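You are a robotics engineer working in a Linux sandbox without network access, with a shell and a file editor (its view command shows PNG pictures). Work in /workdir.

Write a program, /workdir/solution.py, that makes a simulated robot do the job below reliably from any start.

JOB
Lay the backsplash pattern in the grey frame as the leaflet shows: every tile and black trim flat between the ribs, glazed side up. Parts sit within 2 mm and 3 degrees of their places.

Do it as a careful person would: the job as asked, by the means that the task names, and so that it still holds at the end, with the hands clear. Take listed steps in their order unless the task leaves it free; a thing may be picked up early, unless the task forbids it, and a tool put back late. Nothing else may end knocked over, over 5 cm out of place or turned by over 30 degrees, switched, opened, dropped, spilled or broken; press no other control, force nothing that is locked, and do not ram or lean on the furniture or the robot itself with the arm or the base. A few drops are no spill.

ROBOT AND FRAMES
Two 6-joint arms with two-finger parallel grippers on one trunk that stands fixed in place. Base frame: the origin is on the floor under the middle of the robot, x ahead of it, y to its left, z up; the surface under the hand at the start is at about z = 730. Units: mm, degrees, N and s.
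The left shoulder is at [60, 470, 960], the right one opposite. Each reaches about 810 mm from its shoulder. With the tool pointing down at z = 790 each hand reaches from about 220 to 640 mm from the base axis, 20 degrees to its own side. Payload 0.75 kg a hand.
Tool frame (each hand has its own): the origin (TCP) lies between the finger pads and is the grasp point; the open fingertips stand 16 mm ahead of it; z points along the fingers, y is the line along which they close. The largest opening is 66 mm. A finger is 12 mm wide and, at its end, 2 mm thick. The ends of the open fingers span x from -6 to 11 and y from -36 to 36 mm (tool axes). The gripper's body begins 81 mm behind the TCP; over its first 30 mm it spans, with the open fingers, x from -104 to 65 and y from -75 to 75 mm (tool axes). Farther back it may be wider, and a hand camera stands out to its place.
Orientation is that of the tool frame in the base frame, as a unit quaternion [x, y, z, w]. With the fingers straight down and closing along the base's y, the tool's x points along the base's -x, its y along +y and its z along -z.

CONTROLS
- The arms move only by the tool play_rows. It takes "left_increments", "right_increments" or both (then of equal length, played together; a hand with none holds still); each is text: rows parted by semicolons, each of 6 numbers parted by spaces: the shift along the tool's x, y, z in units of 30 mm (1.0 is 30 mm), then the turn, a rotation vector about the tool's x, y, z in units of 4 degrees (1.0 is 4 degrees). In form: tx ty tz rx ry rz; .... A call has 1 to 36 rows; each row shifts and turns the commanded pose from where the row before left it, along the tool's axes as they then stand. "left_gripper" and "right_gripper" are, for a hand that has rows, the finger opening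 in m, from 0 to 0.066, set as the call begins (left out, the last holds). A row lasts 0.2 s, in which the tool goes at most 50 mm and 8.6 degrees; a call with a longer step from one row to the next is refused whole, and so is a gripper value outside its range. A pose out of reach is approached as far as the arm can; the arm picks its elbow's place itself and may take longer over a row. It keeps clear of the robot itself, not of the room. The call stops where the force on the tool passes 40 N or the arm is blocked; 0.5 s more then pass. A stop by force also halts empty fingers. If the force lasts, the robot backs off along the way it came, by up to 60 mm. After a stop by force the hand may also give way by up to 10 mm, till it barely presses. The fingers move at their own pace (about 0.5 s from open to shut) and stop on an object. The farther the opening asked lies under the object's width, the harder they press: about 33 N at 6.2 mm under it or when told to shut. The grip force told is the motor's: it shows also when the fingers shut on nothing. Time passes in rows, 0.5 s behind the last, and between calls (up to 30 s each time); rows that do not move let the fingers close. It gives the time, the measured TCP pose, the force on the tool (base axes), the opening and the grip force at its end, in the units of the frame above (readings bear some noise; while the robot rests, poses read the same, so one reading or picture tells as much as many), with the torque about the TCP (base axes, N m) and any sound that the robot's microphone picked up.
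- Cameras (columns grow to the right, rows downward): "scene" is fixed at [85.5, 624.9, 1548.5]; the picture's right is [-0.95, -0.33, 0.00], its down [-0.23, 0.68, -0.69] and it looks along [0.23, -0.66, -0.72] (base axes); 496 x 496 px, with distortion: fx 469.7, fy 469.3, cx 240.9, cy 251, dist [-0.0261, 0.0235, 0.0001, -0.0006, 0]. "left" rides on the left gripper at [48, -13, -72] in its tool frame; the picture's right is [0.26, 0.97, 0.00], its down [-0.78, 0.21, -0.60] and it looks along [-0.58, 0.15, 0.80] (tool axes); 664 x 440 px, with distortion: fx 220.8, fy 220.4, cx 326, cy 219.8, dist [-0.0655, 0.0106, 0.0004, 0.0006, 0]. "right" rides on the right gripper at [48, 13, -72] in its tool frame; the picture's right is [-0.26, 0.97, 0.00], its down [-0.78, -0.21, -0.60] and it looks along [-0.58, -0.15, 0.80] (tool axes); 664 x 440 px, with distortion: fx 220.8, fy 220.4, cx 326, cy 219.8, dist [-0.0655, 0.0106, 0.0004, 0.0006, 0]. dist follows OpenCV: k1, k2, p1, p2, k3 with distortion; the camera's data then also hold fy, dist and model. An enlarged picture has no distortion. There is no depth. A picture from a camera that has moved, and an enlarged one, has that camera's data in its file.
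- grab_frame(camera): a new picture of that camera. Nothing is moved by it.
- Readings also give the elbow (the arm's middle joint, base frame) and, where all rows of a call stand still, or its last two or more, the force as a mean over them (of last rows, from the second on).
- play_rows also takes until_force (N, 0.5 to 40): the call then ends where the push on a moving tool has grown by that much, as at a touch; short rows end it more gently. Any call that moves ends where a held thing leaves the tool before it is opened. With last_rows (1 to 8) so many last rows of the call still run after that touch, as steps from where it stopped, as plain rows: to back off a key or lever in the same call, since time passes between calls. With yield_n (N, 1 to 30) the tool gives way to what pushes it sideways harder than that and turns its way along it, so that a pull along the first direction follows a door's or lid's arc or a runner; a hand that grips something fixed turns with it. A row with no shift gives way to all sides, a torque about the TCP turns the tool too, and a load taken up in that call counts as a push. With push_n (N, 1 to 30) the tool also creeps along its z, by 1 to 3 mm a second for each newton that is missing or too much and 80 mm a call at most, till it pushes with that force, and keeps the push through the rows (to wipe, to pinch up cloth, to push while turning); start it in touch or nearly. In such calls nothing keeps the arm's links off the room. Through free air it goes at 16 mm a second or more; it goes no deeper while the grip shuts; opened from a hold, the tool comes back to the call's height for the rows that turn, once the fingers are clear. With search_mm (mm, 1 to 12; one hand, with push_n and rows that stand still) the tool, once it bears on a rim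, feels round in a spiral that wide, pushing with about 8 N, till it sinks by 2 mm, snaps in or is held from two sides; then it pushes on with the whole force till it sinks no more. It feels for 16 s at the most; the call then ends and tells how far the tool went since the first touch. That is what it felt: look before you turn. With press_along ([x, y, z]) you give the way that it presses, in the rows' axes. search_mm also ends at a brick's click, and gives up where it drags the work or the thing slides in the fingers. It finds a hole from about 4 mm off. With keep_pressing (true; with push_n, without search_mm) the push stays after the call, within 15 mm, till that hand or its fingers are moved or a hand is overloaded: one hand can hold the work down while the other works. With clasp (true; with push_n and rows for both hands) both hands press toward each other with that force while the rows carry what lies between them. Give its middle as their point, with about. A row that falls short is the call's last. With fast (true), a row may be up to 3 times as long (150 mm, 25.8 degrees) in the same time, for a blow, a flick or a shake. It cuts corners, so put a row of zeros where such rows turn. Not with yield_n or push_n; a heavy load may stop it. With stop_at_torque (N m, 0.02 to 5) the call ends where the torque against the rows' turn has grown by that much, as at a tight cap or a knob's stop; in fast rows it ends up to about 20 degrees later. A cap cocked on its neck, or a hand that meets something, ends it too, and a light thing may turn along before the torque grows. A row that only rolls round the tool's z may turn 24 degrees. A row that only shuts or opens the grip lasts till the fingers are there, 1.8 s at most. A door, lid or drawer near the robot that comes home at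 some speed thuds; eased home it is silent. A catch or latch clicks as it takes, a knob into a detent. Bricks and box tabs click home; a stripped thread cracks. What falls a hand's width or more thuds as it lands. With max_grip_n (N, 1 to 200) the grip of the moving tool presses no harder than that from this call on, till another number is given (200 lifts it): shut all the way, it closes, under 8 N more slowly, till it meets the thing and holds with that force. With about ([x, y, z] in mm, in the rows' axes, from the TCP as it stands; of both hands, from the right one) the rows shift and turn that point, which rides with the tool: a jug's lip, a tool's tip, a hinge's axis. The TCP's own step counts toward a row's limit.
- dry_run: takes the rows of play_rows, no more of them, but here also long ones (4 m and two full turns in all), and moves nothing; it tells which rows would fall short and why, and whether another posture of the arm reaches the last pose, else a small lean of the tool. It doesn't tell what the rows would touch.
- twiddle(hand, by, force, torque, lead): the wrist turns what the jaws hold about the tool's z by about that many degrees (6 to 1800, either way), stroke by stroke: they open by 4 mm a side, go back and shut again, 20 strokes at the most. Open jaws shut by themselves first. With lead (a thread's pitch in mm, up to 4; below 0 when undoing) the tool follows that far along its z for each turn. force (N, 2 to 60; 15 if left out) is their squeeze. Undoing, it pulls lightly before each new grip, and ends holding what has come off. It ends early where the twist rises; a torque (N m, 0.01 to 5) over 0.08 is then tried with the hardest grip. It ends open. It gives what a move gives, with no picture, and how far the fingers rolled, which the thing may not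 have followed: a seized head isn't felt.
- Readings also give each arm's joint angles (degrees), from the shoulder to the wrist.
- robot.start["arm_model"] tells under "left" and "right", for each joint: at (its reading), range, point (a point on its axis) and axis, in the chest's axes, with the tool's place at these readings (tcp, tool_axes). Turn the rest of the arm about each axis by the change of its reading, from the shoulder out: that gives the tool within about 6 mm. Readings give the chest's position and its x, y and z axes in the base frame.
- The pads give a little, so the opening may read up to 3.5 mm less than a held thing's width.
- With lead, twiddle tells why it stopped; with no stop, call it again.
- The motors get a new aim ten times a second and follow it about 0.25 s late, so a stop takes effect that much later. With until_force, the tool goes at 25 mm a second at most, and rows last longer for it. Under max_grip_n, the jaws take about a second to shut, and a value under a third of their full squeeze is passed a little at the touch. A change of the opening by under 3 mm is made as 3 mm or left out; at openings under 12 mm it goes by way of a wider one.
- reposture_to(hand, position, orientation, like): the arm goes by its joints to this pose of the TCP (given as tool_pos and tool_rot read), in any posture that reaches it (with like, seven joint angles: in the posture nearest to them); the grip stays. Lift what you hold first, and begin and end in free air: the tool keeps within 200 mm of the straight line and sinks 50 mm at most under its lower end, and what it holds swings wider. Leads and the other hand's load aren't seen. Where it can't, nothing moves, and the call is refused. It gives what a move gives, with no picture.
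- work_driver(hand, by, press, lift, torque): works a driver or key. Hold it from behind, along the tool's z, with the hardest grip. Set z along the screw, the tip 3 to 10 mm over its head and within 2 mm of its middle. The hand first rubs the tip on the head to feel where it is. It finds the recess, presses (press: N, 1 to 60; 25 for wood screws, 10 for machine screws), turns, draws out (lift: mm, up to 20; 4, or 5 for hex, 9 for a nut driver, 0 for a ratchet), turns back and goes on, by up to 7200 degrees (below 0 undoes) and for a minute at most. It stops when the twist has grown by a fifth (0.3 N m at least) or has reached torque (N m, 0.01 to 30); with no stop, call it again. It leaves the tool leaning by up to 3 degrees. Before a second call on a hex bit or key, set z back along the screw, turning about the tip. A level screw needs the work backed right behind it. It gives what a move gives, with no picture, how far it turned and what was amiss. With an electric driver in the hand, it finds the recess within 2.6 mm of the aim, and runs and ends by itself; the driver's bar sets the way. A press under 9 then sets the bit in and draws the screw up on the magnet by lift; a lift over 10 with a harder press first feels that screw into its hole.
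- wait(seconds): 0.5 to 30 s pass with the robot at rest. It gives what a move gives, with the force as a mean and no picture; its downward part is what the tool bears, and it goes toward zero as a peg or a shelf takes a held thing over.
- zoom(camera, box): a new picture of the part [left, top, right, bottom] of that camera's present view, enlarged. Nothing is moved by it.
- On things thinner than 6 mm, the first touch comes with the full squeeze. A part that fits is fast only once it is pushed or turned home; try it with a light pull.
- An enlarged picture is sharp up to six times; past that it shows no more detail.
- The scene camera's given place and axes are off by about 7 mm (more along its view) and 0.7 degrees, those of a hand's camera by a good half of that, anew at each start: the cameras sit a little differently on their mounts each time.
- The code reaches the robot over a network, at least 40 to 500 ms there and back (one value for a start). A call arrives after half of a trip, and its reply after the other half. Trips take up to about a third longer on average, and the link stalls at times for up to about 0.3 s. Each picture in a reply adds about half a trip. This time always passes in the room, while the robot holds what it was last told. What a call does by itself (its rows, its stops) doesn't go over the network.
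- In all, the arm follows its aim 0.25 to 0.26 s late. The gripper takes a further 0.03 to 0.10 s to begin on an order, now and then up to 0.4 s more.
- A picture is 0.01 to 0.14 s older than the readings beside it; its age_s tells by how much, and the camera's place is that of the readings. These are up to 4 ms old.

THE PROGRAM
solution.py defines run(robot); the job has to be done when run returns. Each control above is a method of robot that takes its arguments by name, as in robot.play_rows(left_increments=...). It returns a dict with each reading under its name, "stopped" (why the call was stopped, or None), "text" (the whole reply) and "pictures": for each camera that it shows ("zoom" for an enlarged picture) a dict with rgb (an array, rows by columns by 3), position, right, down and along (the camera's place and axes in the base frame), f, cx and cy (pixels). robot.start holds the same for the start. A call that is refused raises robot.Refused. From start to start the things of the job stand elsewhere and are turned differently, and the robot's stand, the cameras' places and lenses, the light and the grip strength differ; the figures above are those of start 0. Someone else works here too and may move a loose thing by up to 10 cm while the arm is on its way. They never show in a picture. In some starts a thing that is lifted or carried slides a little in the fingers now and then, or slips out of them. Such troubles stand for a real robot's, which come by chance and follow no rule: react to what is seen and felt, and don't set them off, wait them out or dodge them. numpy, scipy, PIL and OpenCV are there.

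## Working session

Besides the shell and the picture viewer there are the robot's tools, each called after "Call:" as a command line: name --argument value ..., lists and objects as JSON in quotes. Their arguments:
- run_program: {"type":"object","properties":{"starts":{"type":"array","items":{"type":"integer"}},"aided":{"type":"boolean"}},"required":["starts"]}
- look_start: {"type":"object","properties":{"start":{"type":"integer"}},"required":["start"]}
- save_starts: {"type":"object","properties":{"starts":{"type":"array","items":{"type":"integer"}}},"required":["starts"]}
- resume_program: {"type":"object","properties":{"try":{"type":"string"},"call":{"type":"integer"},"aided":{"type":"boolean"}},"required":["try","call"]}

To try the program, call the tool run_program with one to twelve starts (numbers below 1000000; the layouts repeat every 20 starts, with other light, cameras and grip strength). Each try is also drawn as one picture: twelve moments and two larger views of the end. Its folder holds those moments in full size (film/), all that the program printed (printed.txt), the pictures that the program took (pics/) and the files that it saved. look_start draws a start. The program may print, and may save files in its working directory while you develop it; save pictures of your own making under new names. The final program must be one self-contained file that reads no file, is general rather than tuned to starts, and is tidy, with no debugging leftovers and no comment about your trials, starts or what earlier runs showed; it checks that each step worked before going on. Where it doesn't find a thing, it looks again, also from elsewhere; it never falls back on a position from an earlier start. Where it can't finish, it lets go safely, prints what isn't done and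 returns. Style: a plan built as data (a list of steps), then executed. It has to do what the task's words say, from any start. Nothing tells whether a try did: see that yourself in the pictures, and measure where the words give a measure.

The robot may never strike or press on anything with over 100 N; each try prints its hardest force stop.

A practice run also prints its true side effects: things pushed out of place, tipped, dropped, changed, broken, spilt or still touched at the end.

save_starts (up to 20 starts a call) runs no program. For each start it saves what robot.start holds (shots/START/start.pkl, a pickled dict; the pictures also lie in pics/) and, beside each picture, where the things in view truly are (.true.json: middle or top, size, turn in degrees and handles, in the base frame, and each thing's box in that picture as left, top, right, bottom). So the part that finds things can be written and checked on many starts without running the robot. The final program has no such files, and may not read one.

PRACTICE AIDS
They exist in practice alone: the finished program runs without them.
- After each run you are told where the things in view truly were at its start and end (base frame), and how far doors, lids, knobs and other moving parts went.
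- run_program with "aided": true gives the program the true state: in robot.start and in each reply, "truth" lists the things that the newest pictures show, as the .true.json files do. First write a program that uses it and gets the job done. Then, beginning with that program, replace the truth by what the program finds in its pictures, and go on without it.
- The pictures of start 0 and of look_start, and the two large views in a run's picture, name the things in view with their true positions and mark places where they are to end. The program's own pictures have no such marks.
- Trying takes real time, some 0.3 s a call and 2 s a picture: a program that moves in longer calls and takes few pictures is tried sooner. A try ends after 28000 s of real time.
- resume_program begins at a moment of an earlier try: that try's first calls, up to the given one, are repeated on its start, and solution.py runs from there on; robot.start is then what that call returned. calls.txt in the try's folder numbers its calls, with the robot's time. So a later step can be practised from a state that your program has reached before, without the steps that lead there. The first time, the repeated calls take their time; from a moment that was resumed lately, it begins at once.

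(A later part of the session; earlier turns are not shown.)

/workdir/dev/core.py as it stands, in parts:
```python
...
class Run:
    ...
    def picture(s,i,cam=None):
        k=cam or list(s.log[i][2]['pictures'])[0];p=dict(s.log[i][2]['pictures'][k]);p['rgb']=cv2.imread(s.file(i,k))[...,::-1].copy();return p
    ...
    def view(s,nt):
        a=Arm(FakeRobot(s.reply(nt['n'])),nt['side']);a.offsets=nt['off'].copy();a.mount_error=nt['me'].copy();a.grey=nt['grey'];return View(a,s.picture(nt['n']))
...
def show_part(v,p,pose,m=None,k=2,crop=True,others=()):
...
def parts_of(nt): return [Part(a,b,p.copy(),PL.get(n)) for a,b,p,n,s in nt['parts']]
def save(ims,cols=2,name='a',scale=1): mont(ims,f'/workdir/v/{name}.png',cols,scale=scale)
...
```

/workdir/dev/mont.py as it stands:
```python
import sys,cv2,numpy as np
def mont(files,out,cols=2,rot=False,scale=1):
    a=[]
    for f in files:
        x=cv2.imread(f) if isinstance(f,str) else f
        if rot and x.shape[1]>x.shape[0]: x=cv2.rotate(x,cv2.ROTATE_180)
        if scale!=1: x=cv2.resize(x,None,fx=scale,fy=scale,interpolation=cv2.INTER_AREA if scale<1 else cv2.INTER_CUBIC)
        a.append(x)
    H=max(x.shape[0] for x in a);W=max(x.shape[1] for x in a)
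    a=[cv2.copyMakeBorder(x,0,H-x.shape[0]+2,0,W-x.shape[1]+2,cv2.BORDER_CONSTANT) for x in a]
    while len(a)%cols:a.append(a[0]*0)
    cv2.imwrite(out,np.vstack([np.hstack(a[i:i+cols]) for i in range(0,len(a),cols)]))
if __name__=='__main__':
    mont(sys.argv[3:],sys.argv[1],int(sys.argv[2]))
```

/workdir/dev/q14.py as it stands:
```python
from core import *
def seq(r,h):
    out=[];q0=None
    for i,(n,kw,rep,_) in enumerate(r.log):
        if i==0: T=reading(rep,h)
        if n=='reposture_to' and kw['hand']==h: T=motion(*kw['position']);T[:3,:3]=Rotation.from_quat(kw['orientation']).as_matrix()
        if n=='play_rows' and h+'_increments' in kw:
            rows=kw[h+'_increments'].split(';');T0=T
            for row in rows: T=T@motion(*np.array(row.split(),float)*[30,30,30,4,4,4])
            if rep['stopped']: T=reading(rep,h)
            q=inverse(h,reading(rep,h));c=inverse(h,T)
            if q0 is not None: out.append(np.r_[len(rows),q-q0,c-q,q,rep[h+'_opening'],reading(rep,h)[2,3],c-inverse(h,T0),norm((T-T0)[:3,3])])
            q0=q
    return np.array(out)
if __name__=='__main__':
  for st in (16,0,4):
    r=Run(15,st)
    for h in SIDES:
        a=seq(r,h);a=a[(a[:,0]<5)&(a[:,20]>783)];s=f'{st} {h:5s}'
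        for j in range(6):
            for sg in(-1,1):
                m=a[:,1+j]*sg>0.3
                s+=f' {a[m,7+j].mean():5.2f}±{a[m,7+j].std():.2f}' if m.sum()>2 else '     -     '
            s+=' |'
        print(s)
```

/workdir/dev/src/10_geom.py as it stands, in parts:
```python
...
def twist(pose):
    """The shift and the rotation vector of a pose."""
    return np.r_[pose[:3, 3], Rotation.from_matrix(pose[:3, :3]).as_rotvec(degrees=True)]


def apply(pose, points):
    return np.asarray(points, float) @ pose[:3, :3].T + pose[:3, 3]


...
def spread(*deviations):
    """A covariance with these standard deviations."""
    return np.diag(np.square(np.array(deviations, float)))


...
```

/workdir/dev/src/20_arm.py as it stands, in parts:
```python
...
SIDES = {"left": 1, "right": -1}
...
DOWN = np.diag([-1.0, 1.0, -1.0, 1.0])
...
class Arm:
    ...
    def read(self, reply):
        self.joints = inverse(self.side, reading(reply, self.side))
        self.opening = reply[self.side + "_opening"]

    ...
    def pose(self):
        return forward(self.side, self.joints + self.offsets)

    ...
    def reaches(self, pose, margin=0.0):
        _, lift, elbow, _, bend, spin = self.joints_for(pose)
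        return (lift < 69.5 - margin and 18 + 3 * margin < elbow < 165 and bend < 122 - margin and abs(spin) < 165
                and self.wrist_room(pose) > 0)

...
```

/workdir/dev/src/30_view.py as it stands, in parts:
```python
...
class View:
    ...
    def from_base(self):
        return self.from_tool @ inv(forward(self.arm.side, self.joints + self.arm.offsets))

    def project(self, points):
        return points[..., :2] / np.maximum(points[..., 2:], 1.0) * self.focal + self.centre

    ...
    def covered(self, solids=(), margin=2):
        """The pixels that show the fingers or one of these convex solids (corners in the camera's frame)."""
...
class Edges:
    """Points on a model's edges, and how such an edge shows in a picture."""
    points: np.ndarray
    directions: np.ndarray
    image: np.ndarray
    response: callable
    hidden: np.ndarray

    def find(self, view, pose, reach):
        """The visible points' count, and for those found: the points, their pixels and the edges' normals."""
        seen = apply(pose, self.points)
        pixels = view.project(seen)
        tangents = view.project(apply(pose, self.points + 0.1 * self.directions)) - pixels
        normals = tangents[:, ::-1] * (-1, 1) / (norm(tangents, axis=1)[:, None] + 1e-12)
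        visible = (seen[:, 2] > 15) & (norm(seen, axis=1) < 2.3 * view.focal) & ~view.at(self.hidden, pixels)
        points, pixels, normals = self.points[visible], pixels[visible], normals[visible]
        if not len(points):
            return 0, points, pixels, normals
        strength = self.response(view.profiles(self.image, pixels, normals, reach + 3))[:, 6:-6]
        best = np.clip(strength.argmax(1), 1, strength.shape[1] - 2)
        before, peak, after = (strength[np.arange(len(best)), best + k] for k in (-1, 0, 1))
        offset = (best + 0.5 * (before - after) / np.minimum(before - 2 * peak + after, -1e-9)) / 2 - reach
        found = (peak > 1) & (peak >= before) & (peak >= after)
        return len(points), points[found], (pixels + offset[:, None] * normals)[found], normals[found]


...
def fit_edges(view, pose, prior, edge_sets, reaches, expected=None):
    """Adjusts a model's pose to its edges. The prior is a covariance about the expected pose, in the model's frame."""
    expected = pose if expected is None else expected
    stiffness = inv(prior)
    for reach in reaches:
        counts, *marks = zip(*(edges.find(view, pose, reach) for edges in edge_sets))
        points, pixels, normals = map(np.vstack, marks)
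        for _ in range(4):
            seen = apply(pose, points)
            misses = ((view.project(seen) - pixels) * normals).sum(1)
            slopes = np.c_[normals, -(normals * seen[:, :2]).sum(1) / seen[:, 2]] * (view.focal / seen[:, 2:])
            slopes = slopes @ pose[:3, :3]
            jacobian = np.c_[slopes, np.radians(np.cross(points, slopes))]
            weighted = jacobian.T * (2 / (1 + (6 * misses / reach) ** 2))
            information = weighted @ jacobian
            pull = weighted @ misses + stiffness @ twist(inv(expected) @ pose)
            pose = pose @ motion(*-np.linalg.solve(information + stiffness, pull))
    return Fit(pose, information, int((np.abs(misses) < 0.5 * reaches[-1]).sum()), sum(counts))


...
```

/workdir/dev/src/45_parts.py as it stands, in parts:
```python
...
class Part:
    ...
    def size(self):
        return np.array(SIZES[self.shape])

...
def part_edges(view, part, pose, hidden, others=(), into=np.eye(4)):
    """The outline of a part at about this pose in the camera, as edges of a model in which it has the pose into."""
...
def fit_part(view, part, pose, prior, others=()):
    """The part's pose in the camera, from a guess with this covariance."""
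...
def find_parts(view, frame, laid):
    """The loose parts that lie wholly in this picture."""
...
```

```bash
cd /workdir/dev; cat > q15.py <<'E'
from q14 import *
for st in (16,0):
  r=Run(15,st)
  for h in SIDES:
    a=seq(r,h);print(st,h,len(a))
    for j in (0,2,3,4,5):
        m=(abs(a[:,1+j])>0.3)&(a[:,20]>783);idx=np.where(m)[0];y=a[m,7+j]
        q=np.radians(a[m,13:19]);X=np.c_[np.ones(len(y)),np.sign(a[m,1+j]),np.sin(q[:,1]+q[:,2]),1/np.sin(q[:,2]-.196),np.clip(a[m,21+j],-3,3)]
        b=np.linalg.lstsq(X,y,rcond=None)[0];e=y-X@b
        E=np.full(len(a),np.nan);E[idx]=e
        ac=[np.nanmean(E[k:]*E[:-k])/e.var() for k in (1,2,3,5,10)]
        print('  joint',j,len(y),'coef',b,'sd',e.std().round(2),'ac',np.array(ac), 'sd long rows',e[a[m,0]>5].std().round(2))
E
python3 q15.py
```

```text
16 left 321
  joint 0 92 coef [ 0.33  0.08 -0.1  -0.06 -0.02] sd 0.18 ac [ 0.13  0.39  0.32 -0.03 -0.17] sd long rows 0.19
  joint 2 192 coef [-0.99  0.16  0.03  0.33  0.03] sd 0.62 ac [ 0.34  0.07  0.09  0.1  -0.1 ] sd long rows 0.62
  joint 3 96 coef [-0.25 -0.    0.33 -0.04  0.04] sd 0.19 ac [0.26 0.07 0.54 0.17 0.17] sd long rows 0.19
  joint 4 199 coef [ 0.37 -0.04  0.08 -0.29  0.05] sd 0.4 ac [ 0.28 -0.11  0.01  0.1   0.07] sd long rows 0.44
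  joint 5 147 coef [ 0.82  0.01 -0.69 -0.03  0.03] sd 0.25 ac [ 0.17  0.01  0.13  0.11 -0.36] sd long rows 0.29
16 right 182
  joint 0 46 coef [ 0.67  0.2  -0.73  0.09 -0.05] sd 0.27 ac [0.48 0.33 0.83 0.12 0.26] sd long rows 0.28
  joint 2 93 coef [ 0.56  0.25 -1.58  0.35 -0.01] sd 0.64 ac [ 0.48  0.33  0.39  0.11 -0.14] sd long rows 0.65
  joint 3 51 coef [ 0.39  0.05 -0.75  0.1   0.04] sd 0.23 ac [-0.29 -0.33 -0.    0.34 -0.49] sd long rows 0.25
  joint 4 97 coef [ 0.69 -0.12 -0.38 -0.18  0.11] sd 0.45 ac [ 0.25  0.4   0.15  0.08 -0.23] sd long rows 0.47
  joint 5 76 coef [-0.16 -0.01  0.43 -0.02  0.05] sd 0.36 ac [ 0.01 -0.03  0.11  0.01  0.  ] sd long rows 0.4
0 left 171
  joint 0 53 coef [-0.25  0.11  0.31 -0.    0.01] sd 0.19 ac [ 0.18 -0.09 -0.16  0.2  -0.08] sd long rows 0.21
  joint 2 90 coef [ 0.81  0.19 -1.37  0.02  0.1 ] sd 0.44 ac [ 0.33  0.11  0.06  0.19 -0.07] sd long rows 0.41
  joint 3 52 coef [ 0.67  0.01 -0.84  0.05  0.04] sd 0.23 ac [ 0.24 -0.   -0.09  0.15  0.57] sd long rows 0.22
  joint 4 101 coef [-0.18  0.16  0.42 -0.2   0.02] sd 0.35 ac [ 0.29  0.14  0.04  0.14 -0.09] sd long rows 0.31
  joint 5 76 coef [-0.84 -0.03  0.94 -0.01  0.05] sd 0.3 ac [ 0.07 -0.01 -0.09 -0.11 -0.03] sd long rows 0.31
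0 right 324
  joint 0 85 coef [ 0.34  0.06 -0.17 -0.17 -0.  ] sd 0.18 ac [-0.11 -0.   -0.72  0.13 -0.18] sd long rows 0.19
  joint 2 170 coef [ 1.09  0.08 -0.82 -0.71  0.09] sd 0.63 ac [0.48 0.64 0.49 0.36 0.22] sd long rows 0.53
  joint 3 111 coef [ 0.03  0.01 -0.17  0.02  0.06] sd 0.28 ac [0.32 0.22 0.46 0.37 0.27] sd long rows 0.34
  joint 4 184 coef [-0.82 -0.08  0.55  0.15  0.08] sd 0.39 ac [0.18 0.27 0.28 0.22 0.22] sd long rows 0.4
  joint 5 147 coef [ 0.55  0.06 -0.2  -0.15  0.02] sd 0.37 ac [0.21 0.   0.21 0.55 0.49] sd long rows 0.43
```

```bash
cd /workdir/dev; sed -n '/stopped\]/,/survey missing/p' ../runs/015_start0/printed.txt | cut -c1-130 | head -20; sed -n '/STEP left trim/,$p' ../runs/015_start0/printed.txt | grep -v "found" | cut -c1-150 | head -90
```

```text
   [stopped] stopped in row 8 (left hand): the held thing left the tool; the commanded pose is now the measured one
green long tile at row 2, column 6: the left arm stopped on its way: stopped in row 8 (left hand): the held thing left the tool; t
      found green long [354.87 251.05 753.86   0.04   0.01 154.11]
      found white long [478.93 341.66 754.13   0.07  -0.02   2.05]
   survey missing {} 21
   STEP left trim left Grip(lean=0, offset=0, roll=0.0, room=14.0) call 536 (array([ 1, -1]), 12, np.float64(0.0))
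   part 81 196 moved [ 4.03  9.13  0.6   0.   -0.01  0.23] 0.0
left trim: the part is no longer where it was seen
   survey missing {} 20
   STEP left trim right Grip(lean=0, offset=-45, roll=0.0, room=14.0) call 540 (array([ 1, -1]), 15, np.float64(0.0))
   part 196 196 moved [ 2.29  1.29 -3.3  -0.   -0.03  0.2 ] 45.0
   part 196 196 moved [ 0.32  0.02 -0.09  0.    0.03 -0.03] 93.0
   part 196 196 moved [-0.1   0.2   0.2  -0.    0.12 -0.05] 143.0
   grasp miss [ 0.06  0.54 -0.42 -0.02  0.07 -0.19]
   held 65 65 moved [ 0.23  0.02  0.24 -0.01  0.24 -0.31] 13.3
   held 64 69 moved [-4.5  -0.07  0.07 -0.02  0.18 -0.06] 13.3
   frame right 189 359 moved [ 1.52  0.69  0.39  0.04 -0.2  -0.24]
left trim: the frame is no longer where it was seen
   survey missing {} 20
   STEP left trim right Grip(lean=0, offset=-45, roll=0.0, room=14.0) call 559 (array([ 1, -1]), 15, np.float64(0.0))
   part 196 196 moved [-0.78  0.9  -3.72 -0.   -0.02  0.1 ] 49.0
   part 196 196 moved [ 0.02 -0.11 -0.1   0.   -0.01 -0.02] 96.0
   part 196 196 moved [ 0.02  0.06  0.42 -0.    0.12 -0.04] 159.0
   grasp miss [-0.98  0.23 -0.34 -0.   -0.23 -0.23]
   held 65 65 moved [-0.13  0.19  0.29 -0.    0.45 -0.07] 13.3
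   held 66 68 moved [-3.32 -0.04  0.13 -0.02  0.06 -0.04] 13.3
   frame right 195 362 moved [ 1.52  0.6   0.52  0.04 -0.19 -0.21]
left trim: the frame is no longer where it was seen
   survey missing {} 20
   STEP left trim right Grip(lean=0, offset=-45, roll=0.0, room=14.0) call 577 (array([ 1, -1]), 15, np.float64(0.0))
   part 196 196 moved [-0.55  0.74 -3.63  0.    0.    0.12] 50.0
   part 196 196 moved [ 0.16 -0.17 -0.18  0.   -0.   -0.05] 98.0
   part 196 196 moved [-0.11  0.08  0.69 -0.    0.11 -0.01] 155.0
   grasp miss [-2.    0.6  -0.25 -0.22 -0.37  0.27]
   held 67 67 moved [ 0.12  0.31 -0.03  0.01  0.24  0.06] 13.3
   held 66 67 moved [-0.63 -0.08  0.1  -0.02  0.12 -0.07] 13.3
   frame right 194 368 moved [ 1.44  0.42  0.32  0.06 -0.16 -0.3 ]
left trim: the frame is no longer where it was seen
   survey missing {} 20
   STEP left trim right Grip(lean=0, offset=-45, roll=0.0, room=14.0) call 595 (array([ 1, -1]), 15, np.float64(0.0))
   part 196 196 moved [-0.88  0.91 -3.57 -0.   -0.02  0.13] 50.0
   part 196 196 moved [ 0.25  0.16  0.    0.    0.05 -0.05] 92.0
   part 196 196 moved [-0.08  0.17  0.   -0.    0.13 -0.04] 149.0
   grasp miss [ 1.32 -0.79  0.57  0.35  0.38  0.09]
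   held 62 62 moved [-0.03  0.48 -0.01  0.02  0.55  0.28] 13.3
   held 63 65 moved [-2.64 -0.03  0.17 -0.02  0.1  -0.05] 13.3
   frame right 206 357 moved [ 1.25  0.61  0.69  0.04 -0.18 -0.28]
   gap hover [15.55 -0.21 13.23] aim [3.5 3.5]
   gap above [3.72 2.12 5.53]
   held 61 73 moved [-9.31 -0.6   2.23 -0.13  3.02 -0.95] 13.3
   frame right 147 296 moved [ 0.64  0.62 -0.34 -0.05 -0.11 -0.04]
   gap landed [13.08  3.1  -1.72] [ 0.01  2.9  -1.12] [-0.01  0.33 -2.95 -0.38  0.99  0.14]
   gap [12.92  0.31  1.11] aimed [10.08  0.1   0.  ] [ 0.07  0.34 -0.7 ] [-0.18 -1.19 -1.43 -0.58  0.62  0.2 ]
   gap [10.5   3.59  1.81] aimed [ 9.12 -0.2   0.  ] [0.24 0.22 0.22] [-0.44 -0.28 -1.48 -0.54  0.03  0.15]
   gap [10.44  3.64  1.44] aimed [7.1  0.59 0.  ] [0.13 0.33 0.19] [-0.55  0.1  -2.24 -0.56  0.22  0.86]
   gap [10.65  3.04  1.34] aimed [ 6.24 -0.16 -0.8 ] [0.13 0.33 0.2 ] [-0.64 -1.53 -0.68 -0.54  0.32 -0.02]
   gap [11.04  2.65  0.93] aimed [ 5.65 -0.36  0.  ] [0.   0.57 0.27] [-0.65  0.3  -0.6  -0.69  0.17  0.13]
   gap [11.46  1.25  0.53] aimed [ 5.24 -1.55  0.  ] [-0.    0.57  0.29] [-0.7  -1.36 -1.2  -0.69  0.45  0.15]
   gap [9.9  2.77 2.47] aimed [ 5.26 -1.3   0.  ] [ 0.26  0.4  -0.17] [-0.7  -0.01 -1.77 -0.62 -0.08  0.34]
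   gap [11.09  0.47  0.44] aimed [ 5.3  -1.63  0.  ] [ 0.13  0.53 -0.05] [-0.66 -1.3  -1.34 -0.74  0.64 -0.13]
   gap [10.85  3.43  0.71] aimed [ 5.69 -0.2   0.  ] [0.24 0.55 0.16] [-0.63  0.23 -2.57 -0.82  0.43 -0.07]
   gap [10.74  3.69  0.63] aimed [4.65 0.43 0.  ] [-0.35  0.67  0.21] [-0.75 -0.19 -1.57 -0.51 -0.66  0.64]
   gap above [ 2.67  4.52 10.55]
   held 58 68 moved [ 5.38  0.48 -1.15  0.05 -1.47  0.38] 13.3
   frame right 141 296 moved [ 0.88 -0.01 -0.11 -0.05 -0.08 -0.04]
   gap landed [-1.17  2.17  1.8 ] [-0.15 -1.33  0.1 ] [-0.2   0.77 -2.54 -0.12  0.98  0.43]
   gap [0.54 1.07 0.85] aimed [-1.37 -0.7   0.  ] [ 0.15 -0.18  0.16] [-0.49 -1.32 -1.93  0.03  1.28 -0.09]
   gap [-0.5   1.86  2.99] aimed [-0.7 -0.7  0. ] [ 0.25 -0.18  0.26] [-0.36  0.04 -2.43 -0.04  0.7   0.09]
   gap [1.41 0.46 0.88] aimed [-0.7 -1.5  0. ] [ 0.15  0.14 -0.02] [-0.42 -1.65 -1.15 -0.24  0.7  -0.13]
   gap [-2.11  1.99  3.77] aimed [-0.7 -0.2  0. ] [ 0.48 -0.19  0.14] [-0.18  0.08 -2.4  -0.58  0.8   0.19]
   gap [-1.81  0.66  0.99] aimed [-1.5 -0.7  0. ] [-0.08 -0.21  0.01] [-0.36 -0.44 -0.37 -0.17  0.26  0.3 ]
   gap [-1.29  0.25  0.44] aimed [-1.5 -0.7  0. ] [ 0.03  0.02 -0.02] [-0.28 -1.85 -0.85 -0.09  0.56 -0.07]
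   held 60 69 moved [-0.25 -0.19 -0.38  0.01 -1.68  0.  ] 13.3
   frame right 140 306 moved [ 0.81 -0.22 -0.37  0.07 -0.07 -0.04]
   gap seated [-1.68  0.53  0.39]
   frame right 831 1014 moved [ 1.22 -0.87  0.14 -0.16 -0.08  0.01]
   part 154 173 moved [ 1.09  0.07  3.64  0.42 -2.25 -0.05] 3.0
   SEAT left trim [0.68 0.43 7.5 ] [ 0.6   0.34  3.78  0.5  -2.22 -0.04] 
   NOT SEATED
   STEP left trim left Grip(lean=0, offset=0, roll=0.0, room=14.0) call 640 (array([ 1, -1]), 12, np.float64(0.0))
   part 184 196 moved [ 2.72  0.6  -1.6   0.    0.03 -0.16] 3.0
left trim: the part is no longer where it was seen
   survey missing {} 25
   STEP left trim right Grip(lean=0, offset=-45, roll=0.0, room=14.0) call 681 (array([-1, -1]), 15, np.float64(0.0))
   part 196 196 moved [-2.6  -2.57 -4.51  0.    0.05 -0.02] 45.0
   part 196 196 moved [ 0.24  0.26  0.1   0.   -0.01 -0.03] 100.0
   part 196 196 moved [ 0.09 -0.07  0.09  0.    0.13 -0.02] 149.0
   grasp miss [ 0.16 -0.73  0.83 -0.26 -0.2   0.23]
   held 63 63 moved [0.01 0.43 0.06 0.01 0.66 0.32] 13.3
   held 66 74 moved [-8.91 -0.06  1.   -0.06  2.78 -0.79] 13.8
   frame right 193 374 moved [ 0.37 -0.1  -0.27  0.01 -0.11 -0.03]
left trim: the frame is no longer where it was seen
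   survey missing {} 26
   STEP left trim right Grip(lean=0, offset=-45, roll=0.0, room=14.0) call 700 (array([-1, -1]), 15, np.float64(0.0))
   part 89 196 moved [ 0.01 -9.5  -0.77  0.01 -0.   -1.16] 1.0
```

```bash
cd /workdir/dev; cat > q16.py <<'E'
from core import *
r=Run(15,0);ims=[]
for nt in r.notes:
    if 595<nt['n']<640 and nt['tag'] in('lifted','hover','landed','seated','at'):
        v=r.view(nt);p=[p for p in parts_of(nt) if p.shape=='short trim'];p=max(p,key=lambda p:p.pose[2,3])
        f=fit_part(v,p,v.from_base@p.pose,spread(4, 0.7, 1.0, 0.7, 1.5, 0.7));print(nt['n'],nt['tag'],f.agreeing,f.visible,twist(inv(v.from_tool)@f.pose@DOWN))
        im=show_part(v,p,f.pose,crop=False);ims.append(im[60:760,460:1000])
save(ims,3)
E
python3 q16.py
```

```text
605 lifted 61 61 [-43.44   0.5    8.77  -0.08   0.25  -0.3 ]
607 hover 63 65 [-40.79   0.49   8.46   0.07   0.24  -0.28]
613 landed 61 61 [-43.53  -0.12   6.29   0.01   2.96   0.57]
629 landed 58 68 [-36.82   0.22   7.78   0.03   1.89   0.32]
636 seated 60 69 [-36.55   0.03   8.17   0.06   0.22   0.32]
```

View /workdir/v/a.png

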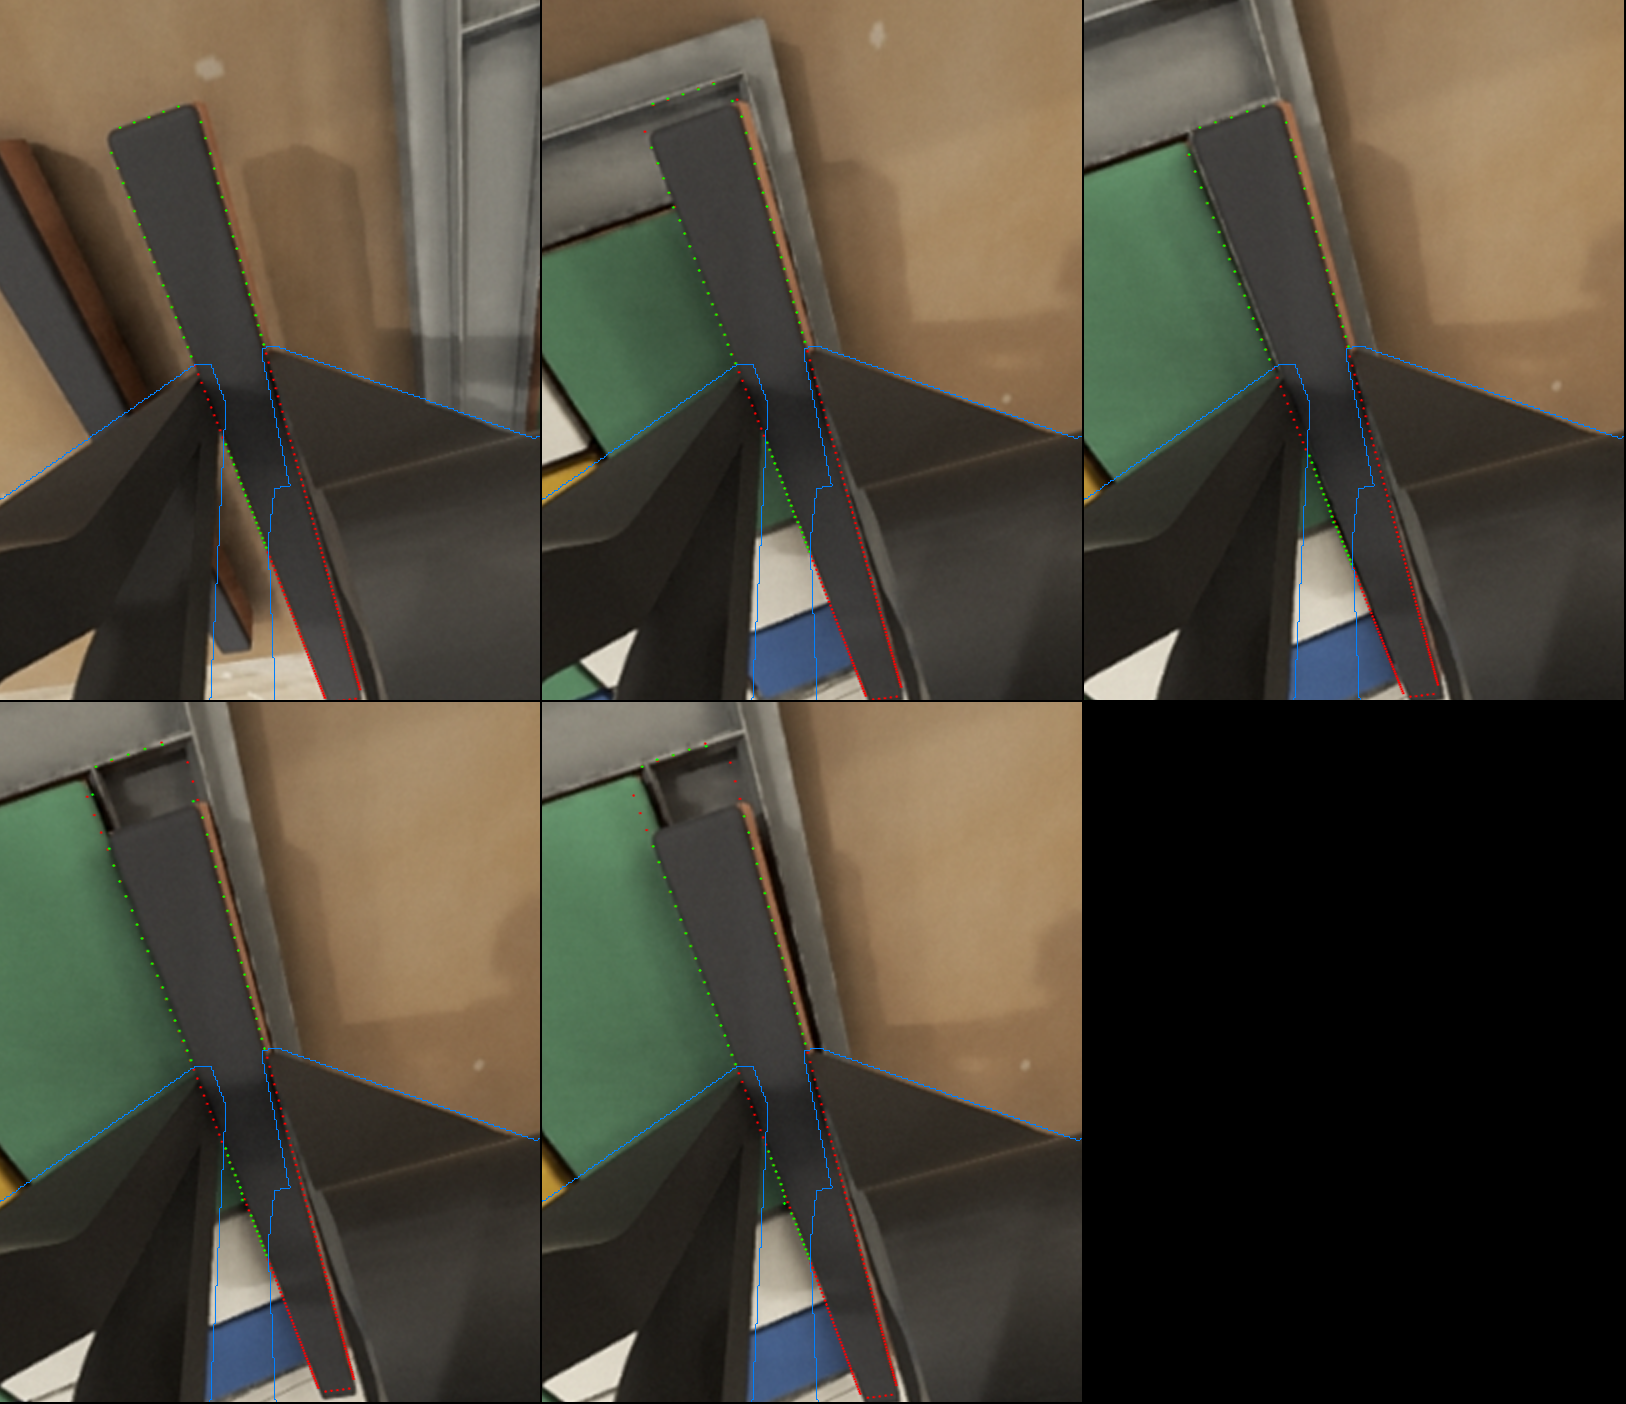

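```bash
cd /workdir/dev; python3 - <<'E'
s=open('src/30_view.py').read()
s=s.replace('''    """Points on a model's edges, and how such an edge shows in a picture."""''','''    """Points on a model's edges, how such an edge shows in a picture, and how far the real ones may lie off."""''')
s=s.replace('''    hidden: np.ndarray

    def find''','''    hidden: np.ndarray
    slop: float = 0.0

    def find''')
s=s.replace('''        points, pixels, normals = map(np.vstack, marks)
        for _ in range(4):
            seen = apply(pose, points)
''','''        slops = np.repeat([edges.slop for edges in edge_sets], [len(points) for points in marks[0]])
        points, pixels, normals = map(np.vstack, marks)
        for _ in range(4):
            seen = apply(pose, points)
            noise = np.hypot(1, 2 * slops * view.focal / seen[:, 2])
''')
s=s.replace("weighted = jacobian.T * (2 / (1 + (6 * misses / reach) ** 2))","weighted = jacobian.T * (2 / (noise ** 2 + (6 * misses / reach) ** 2))")
s=s.replace("(np.abs(misses) < 0.5 * reaches[-1])","(np.abs(misses) < noise * min(1.5, 0.5 * reaches[-1]))")
open('src/30_view.py','w').write(s)
E
cat > q17.py <<'E'
from core import *
import core
orig=core.fit_part
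for st in (0,4,16):
  r=Run(15,st);print('==',st)
  nts=[n for n in r.notes if n['tag']=='at' and n['n']>15]
  for nt in nts[:9]+(nts[-22:-2:2] if st==0 else []):
    v=r.view(nt);ps=parts_of(nt);out=[]
    for p in find_parts(v,nt['frame'],[p for p in ps if p.place]):
        pose=v.from_base@p.pose;e=part_edges(v,p,pose,v.covered());n,pts,px,nr=e.find(v,pose,2)
        ok=abs(((v.project(apply(pose,pts))-px)*nr).sum(1))<1
        side=lambda q:np.where(abs(q[:,0])/p.size[0]>abs(q[:,1])/p.size[1],q[:,0]>0,2+(q[:,1]>0))
        out.append(f"{p.colour[:3]} {p.shape[:2]}{'T'*p.is_trim} {apply(inv(nt['frame']),p.pose[:3,3])[:2].round()} {ok.sum()/n:.2f}/{(np.bincount(side(pts[ok]),minlength=4)/np.bincount(side(e.points))).min():.1f}")
    print(nt['n'],nt['side'][0],'; '.join(out))
E
python3 q17.py
```

```text
== 0
17 r blu sq [-171. -404.] 1.00/1.0; blu sq [-171. -325.] 1.00/1.0; yel sq [ -91. -405.] 1.00/0.0; whi lo [-50. 322.] 0.93/0.0; bla shT [-128.   28.] 0.72/0.0; bla loT [-159.   -2.] 0.97/0.0; bla loT [-202.   -1.] 0.67/0.0
19 r blu sq [  74. -314.] 1.00/1.0; blu sq [ -94. -325.] 1.00/1.0; blu sq [-173. -405.] 1.00/1.0; blu sq [-173. -325.] 1.00/1.0; yel sq [ -14. -312.] 1.00/1.0; yel sq [ -94. -405.] 1.00/1.0; whi sq [  64. -405.] 1.00/1.0; whi sq [ -15. -405.] 1.00/1.0
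21 r blu sq [  76. -314.] 1.00/1.0; blu sq [ -92. -326.] 1.00/1.0; blu sq [-172. -405.] 1.00/1.0; blu sq [-172. -326.] 1.00/1.0; yel sq [ -12. -312.] 1.00/1.0; yel sq [ -93. -405.] 1.00/1.0; whi sq [ -13. -405.] 1.00/1.0; bla shT [ -12. -257.] 0.97/0.0; bla shT [ -12. -211.] 0.97/0.0
23 r yel sq [ -13. -312.] 1.00/1.0; yel sq [ -93. -406.] 1.00/1.0; whi sq [  66. -406.] 1.00/1.0; whi sq [ -14. -406.] 1.00/1.0
26 l gre lo [ 66. 321.] 1.00/1.0; gre lo [-52. 404.] 1.00/1.0; gre lo [-170.  321.] 1.00/1.0; whi lo [ 65. 404.] 1.00/1.0; whi lo [-52. 321.] 1.00/1.0; whi lo [-169.  238.] 0.96/0.0
28 l gre lo [ 66. 321.] 1.00/1.0; gre lo [ 66. 238.] 1.00/1.0; gre lo [-52. 404.] 1.00/1.0; whi lo [-52. 321.] 1.00/1.0; whi lo [-52. 238.] 1.00/1.0
37 r blu sq [  51. -329.] 1.00/1.0; yel sq [ -12. -312.] 1.00/1.0; whi sq [  67. -406.] 1.00/1.0; whi sq [ -13. -406.] 1.00/1.0
79 r yel sq [ -12. -314.] 1.00/1.0; yel sq [ -93. -407.] 1.00/1.0; whi sq [  67. -407.] 1.00/1.0; whi sq [ -10. -408.] 1.00/1.0
439 l gre lo [-58. 313.] 1.00/1.0; whi lo [ 66. 404.] 1.00/1.0
468 r gre lo [-71.  58.] 0.80/0.5; bla loT [-157.   -1.] 0.98/0.0
577 r bla shT [ -10. -256.] 0.97/0.0; bla shT [  -4. -213.] 0.97/0.0
640 r 
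649 l whi sq [269. 152.] 0.62/0.0; whi sq [263.  89.] 0.60/0.0
653 l 
657 l 
662 r 
667 l whi sq [219. 240.] 0.52/0.0
671 l bla loT [-159.    3.] 0.98/0.0; bla loT [-203.    2.] 0.60/0.0
675 l 
== 4
18 l blu sq [ -87. -330.] 1.00/1.0; blu sq [-158. -342.] 1.00/1.0; blu sq [-165. -410.] 0.96/0.0; gre lo [-165.  309.] 1.00/0.9; yel sq [  -1. -349.] 1.00/0.0; yel sq [ -86. -409.] 1.00/0.0; whi lo [-165.  228.] 1.00/1.0; bla loT [-155.   -6.] 0.56/0.0; bla loT [-198.  -11.] 0.65/0.0
21 r blu sq [  87. -360.] 1.00/1.0; blu sq [ -72. -359.] 1.00/1.0; blu sq [-152. -439.] 1.00/1.0; blu sq [-144. -371.] 1.00/1.0; yel sq [  13. -380.] 1.00/1.0; yel sq [ -73. -439.] 1.00/1.0; whi sq [  86. -440.] 1.00/1.0; whi sq [   1. -448.] 1.00/1.0; bla shT [   7. -291.] 0.98/1.0
23 r blu sq [  86. -359.] 1.00/1.0; blu sq [ -73. -359.] 1.00/1.0; blu sq [-152. -438.] 1.00/1.0; blu sq [-144. -371.] 1.00/1.0; yel sq [ -73. -438.] 1.00/1.0; bla shT [   8. -290.] 1.00/1.0; bla shT [   8. -245.] 0.99/0.8
25 r blu sq [  87. -360.] 1.00/1.0; blu sq [ -72. -360.] 1.00/1.0; yel sq [  13. -380.] 1.00/1.0; yel sq [ -73. -440.] 1.00/1.0; whi sq [  87. -440.] 1.00/1.0; whi sq [   1. -448.] 1.00/1.0
28 l gre lo [ 46. 312.] 0.84/0.0; gre lo [-80. 397.] 0.84/0.0; whi lo [ 34. 397.] 0.99/1.0; whi lo [-81. 316.] 0.88/0.2; whi lo [-80. 235.] 0.84/0.0
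30 l gre lo [ 56. 315.] 0.99/1.0; gre lo [ 44. 237.] 0.95/0.7; gre lo [-71. 401.] 0.99/1.0; whi lo [-72. 319.] 1.00/1.0; whi lo [-71. 237.] 1.00/1.0
52 l blu sq [  75. -328.] 1.00/0.1; blu sq [-97. -15.] 1.00/1.0; blu sq [ -83. -329.] 1.00/1.0; gre lo [-161.  316.] 1.00/0.0; yel sq [   2. -348.] 1.00/1.0; yel sq [ -83. -408.] 0.98/0.0; whi lo [-43. 316.] 1.00/0.0; whi lo [-43. 233.] 1.00/1.0; whi lo [-161.  233.] 1.00/1.0; whi sq [ -10. -417.] 1.00/0.0; bla loT [-151.   -4.] 0.57/0.0
65 l blu sq [  73. -329.] 1.00/0.0; blu sq [-100.  -16.] 1.00/1.0; blu sq [ -86. -329.] 1.00/1.0; gre lo [-165.  314.] 1.00/1.0; yel sq [  -1. -349.] 1.00/0.0; whi lo [-48. 313.] 1.00/0.6; whi lo [-165.  232.] 1.00/1.0; bla loT [-154.   -5.] 0.56/0.0
81 l blu sq [-102.  -20.] 1.00/1.0; blu sq [ -86. -329.] 1.00/1.0; gre lo [-165.  314.] 1.00/1.0; yel sq [  -1. -349.] 1.00/0.0; whi lo [-48. 313.] 1.00/0.4; whi lo [-165.  231.] 1.00/1.0; bla loT [-154.   -5.] 0.55/0.0
== 16
17 r blu sq [-171. -404.] 1.00/1.0; blu sq [-171. -324.] 1.00/1.0; whi lo [-168.  239.] 0.99/1.0; bla loT [-159.    0.] 1.00/1.0; bla loT [-213.   13.] 1.00/1.0
19 r blu sq [  63. -326.] 1.00/1.0; blu sq [ -95. -326.] 1.00/1.0; blu sq [-174. -405.] 1.00/1.0; blu sq [-174. -326.] 1.00/1.0; yel sq [ -16. -326.] 1.00/1.0; yel sq [ -95. -405.] 1.00/1.0; whi sq [  63. -405.] 1.00/1.0; whi sq [ -16. -405.] 1.00/1.0
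21 r blu sq [  66. -325.] 1.00/1.0; blu sq [ -93. -326.] 1.00/1.0; blu sq [-173. -405.] 1.00/1.0; blu sq [-173. -326.] 1.00/1.0; yel sq [ -14. -325.] 1.00/1.0; yel sq [ -93. -405.] 1.00/1.0; bla shT [ -13. -257.] 0.97/0.0; bla shT [ -13. -211.] 0.97/0.0
23 r blu sq [  65. -325.] 1.00/1.0; yel sq [ -15. -325.] 1.00/1.0; whi sq [  65. -405.] 1.00/1.0; whi sq [ -15. -405.] 1.00/1.0
26 l gre lo [ 70. 322.] 1.00/1.0; gre lo [-48. 406.] 1.00/1.0; gre lo [-166.  323.] 1.00/1.0; whi lo [ 70. 405.] 1.00/1.0; whi lo [-48. 323.] 1.00/1.0
28 l gre lo [ 69. 322.] 1.00/1.0; gre lo [ 76. 248.] 1.00/1.0; gre lo [-49. 405.] 1.00/1.0; whi lo [-49. 322.] 1.00/1.0; whi lo [-49. 239.] 1.00/1.0
118 r blu sq [-171. -404.] 1.00/1.0; blu sq [-171. -324.] 1.00/1.0; yel sq [ -12. -325.] 1.00/1.0; yel sq [ -91. -404.] 1.00/0.3; whi sq [ -11. -405.] 1.00/0.0; whi sq [-84. -46.] 1.00/1.0; whi lo [-50. 240.] 1.00/1.0; whi lo [-50. 323.] 0.98/0.0
577 l bla shT [-47. -37.] 0.99/1.0; bla shT [ -10. -208.] 1.00/1.0
595 l bla shT [-45. -37.] 0.99/1.0; bla shT [ -10. -210.] 1.00/1.0
```

```bash
cd /workdir/dev; ls; wc -l src/*; cat mk.sh; cat dbg.py
```

```text
a1.py
a2.py
a3.py
a4.py
a5.py
a6.py
a7.py
a8.py
a9.py
base0.py
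c1.py
core.py
dbg.py
dl.py
do.py
e1.py
e2.py
e3.py
e4.py
e5.py
e6.py
e7.py
e8.py
e9.py
fit5.pkl
k1.py
kin0.py
lib0.py
mk.sh
mont.py
q1.py
q10.py
q11.py
q12.py
q13.py
q14.py
q15.py
q16.py
q17.py
q2.py
q3.py
q4.py
q5.py
q6.py
q7.py
q8.py
q9.py
src
src_old
t1.py
t10.py
t11.py
t2.py
t3.py
t4.py
t5.py
t6.py
t7.py
t8.py
t9.py
vis0.py
   15 src/00_head.py
   72 src/10_geom.py
   57 src/15_job.py
  172 src/20_arm.py
  223 src/30_view.py
  100 src/40_world.py
  135 src/45_parts.py
  227 src/50_plan.py
  145 src/60_cell.py
  173 src/70_hand.py
   63 src/80_run.py
 1382 total
#!/bin/sh
# dev build: sources + harness + experiment
cd /workdir/dev; cat src/[0-9]*.py dbg.py "$@" > ../solution.py; python3 -c "import ast;ast.parse(open('../solution.py').read())"

# ---- development harness (not part of the final program)
import pickle as _pk, time as _tm, traceback as _tb, copy as _cp
np.set_printoptions(precision=2,suppress=True,linewidth=200)
class Logged:
    def __init__(s,robot,n0=0):
        s._r=robot;s.start=robot.start;s.Refused=robot.Refused;s.log=[('start',{},s._strip(robot.start),0)];s.n=n0;s.last=robot.start
    def _strip(s,r):
        r=dict(r)
        if r.get('pictures'): r['pictures']={k:{a:b for a,b in p.items() if a!='rgb'} for k,p in r['pictures'].items()}
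        return r
    def __getattr__(s,name):
        if name.startswith('_'): raise AttributeError(name)
        def f(**kw):
            t=_tm.time();s.n+=1;r=getattr(s._r,name)(**kw);s.log.append((name,dict(kw),s._strip(r),_tm.time()-t))
            if 'left_tool_pos' in r: s.last=r
            if r.get('stopped'): print('   [stopped]',r['stopped'])
            return r
        return f
    def __reduce__(s): return (dict,())
NOTES=[]
def note(robot,tag,**kw): NOTES.append(dict(n=robot.n,tag=tag,**_cp.deepcopy(kw)))
main=run
def run(robot):
    r=Logged(robot);t=_tm.time()
    try: main(r)
    except Exception: print(_tb.format_exc())
    print('calls',r.n,'real s',round(_tm.time()-t),'robot s',r.last['time_s'])
    _pk.dump((r.log,NOTES),open('log.pkl','wb'))
def say(*a): print('  ',*a)
def snap(cell,arm,tag):
    note(cell.robot,tag,side=arm.side,off=arm.offsets,me=arm.mount_error,grey=arm.grey,frame=cell.frame,cov=cell.calibration.covariance,
         parts=[(p.colour,p.shape,p.pose,p.place and p.place.name,None) for p in cell.parts])
def truth(cell,part,cellpose):
    t=next((l[2]['truth'] for l in cell.robot.log[::-1] if l[2].get('truth')),None)
    if not t or part.is_trim: return ''
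    f=[x for l in cell.robot.log for x in l[2].get('truth') or [] if 'frame' in x['name']][-1]
    F=motion(*f['centre'][:2],754,rz=wrap(f['yaw']+90,180));C=F@cellpose
    c=[x for x in t if 'tile' in x['name']]
    if not c: return 'no truth'
    x=min(c,key=lambda x:norm(np.subtract(x['centre'][:2],C[:2,3])))
    return f"TRUE {apply(inv(C),x['centre'])+(0,0,6)} yaw {wrap(x['yaw']-heading(C),90):.0f} tilt {x['tilt']} frame {f['centre'][:2]} {f['yaw']}"
def checkpoint(cell,name):
    _pk.dump(dict(n=cell.robot.n,arms={h:{k:v for k,v in a.__dict__.items() if k!='robot'} for h,a in cell.arms.items()},fs=cell.calibration.frame_state,cov=cell.calibration.covariance,
      parts=[(p.colour,p.shape,p.pose,p.place and p.place.name,None) for p in cell.parts]),open(f'cp_{name}.pkl','wb'));print('checkpoint',name,'call',cell.robot.n)
def restore(robot,path):
    d=_pk.load(open(path,'rb'));robot.start=_pk.load(open('/workdir/shots/0/start.pkl','rb'));c=Cell(robot);pl={p.name:p for p in itertools.chain(*LEAFLET)}
    for h,a in d['arms'].items(): c.arms[h].__dict__.update(a)
    c.calibration.frame_state=d['fs'];c.calibration.covariance=d['cov'];c.parts=[Part(a,b,p,pl.get(n)) for a,b,p,n,s in d['parts']];return c
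```

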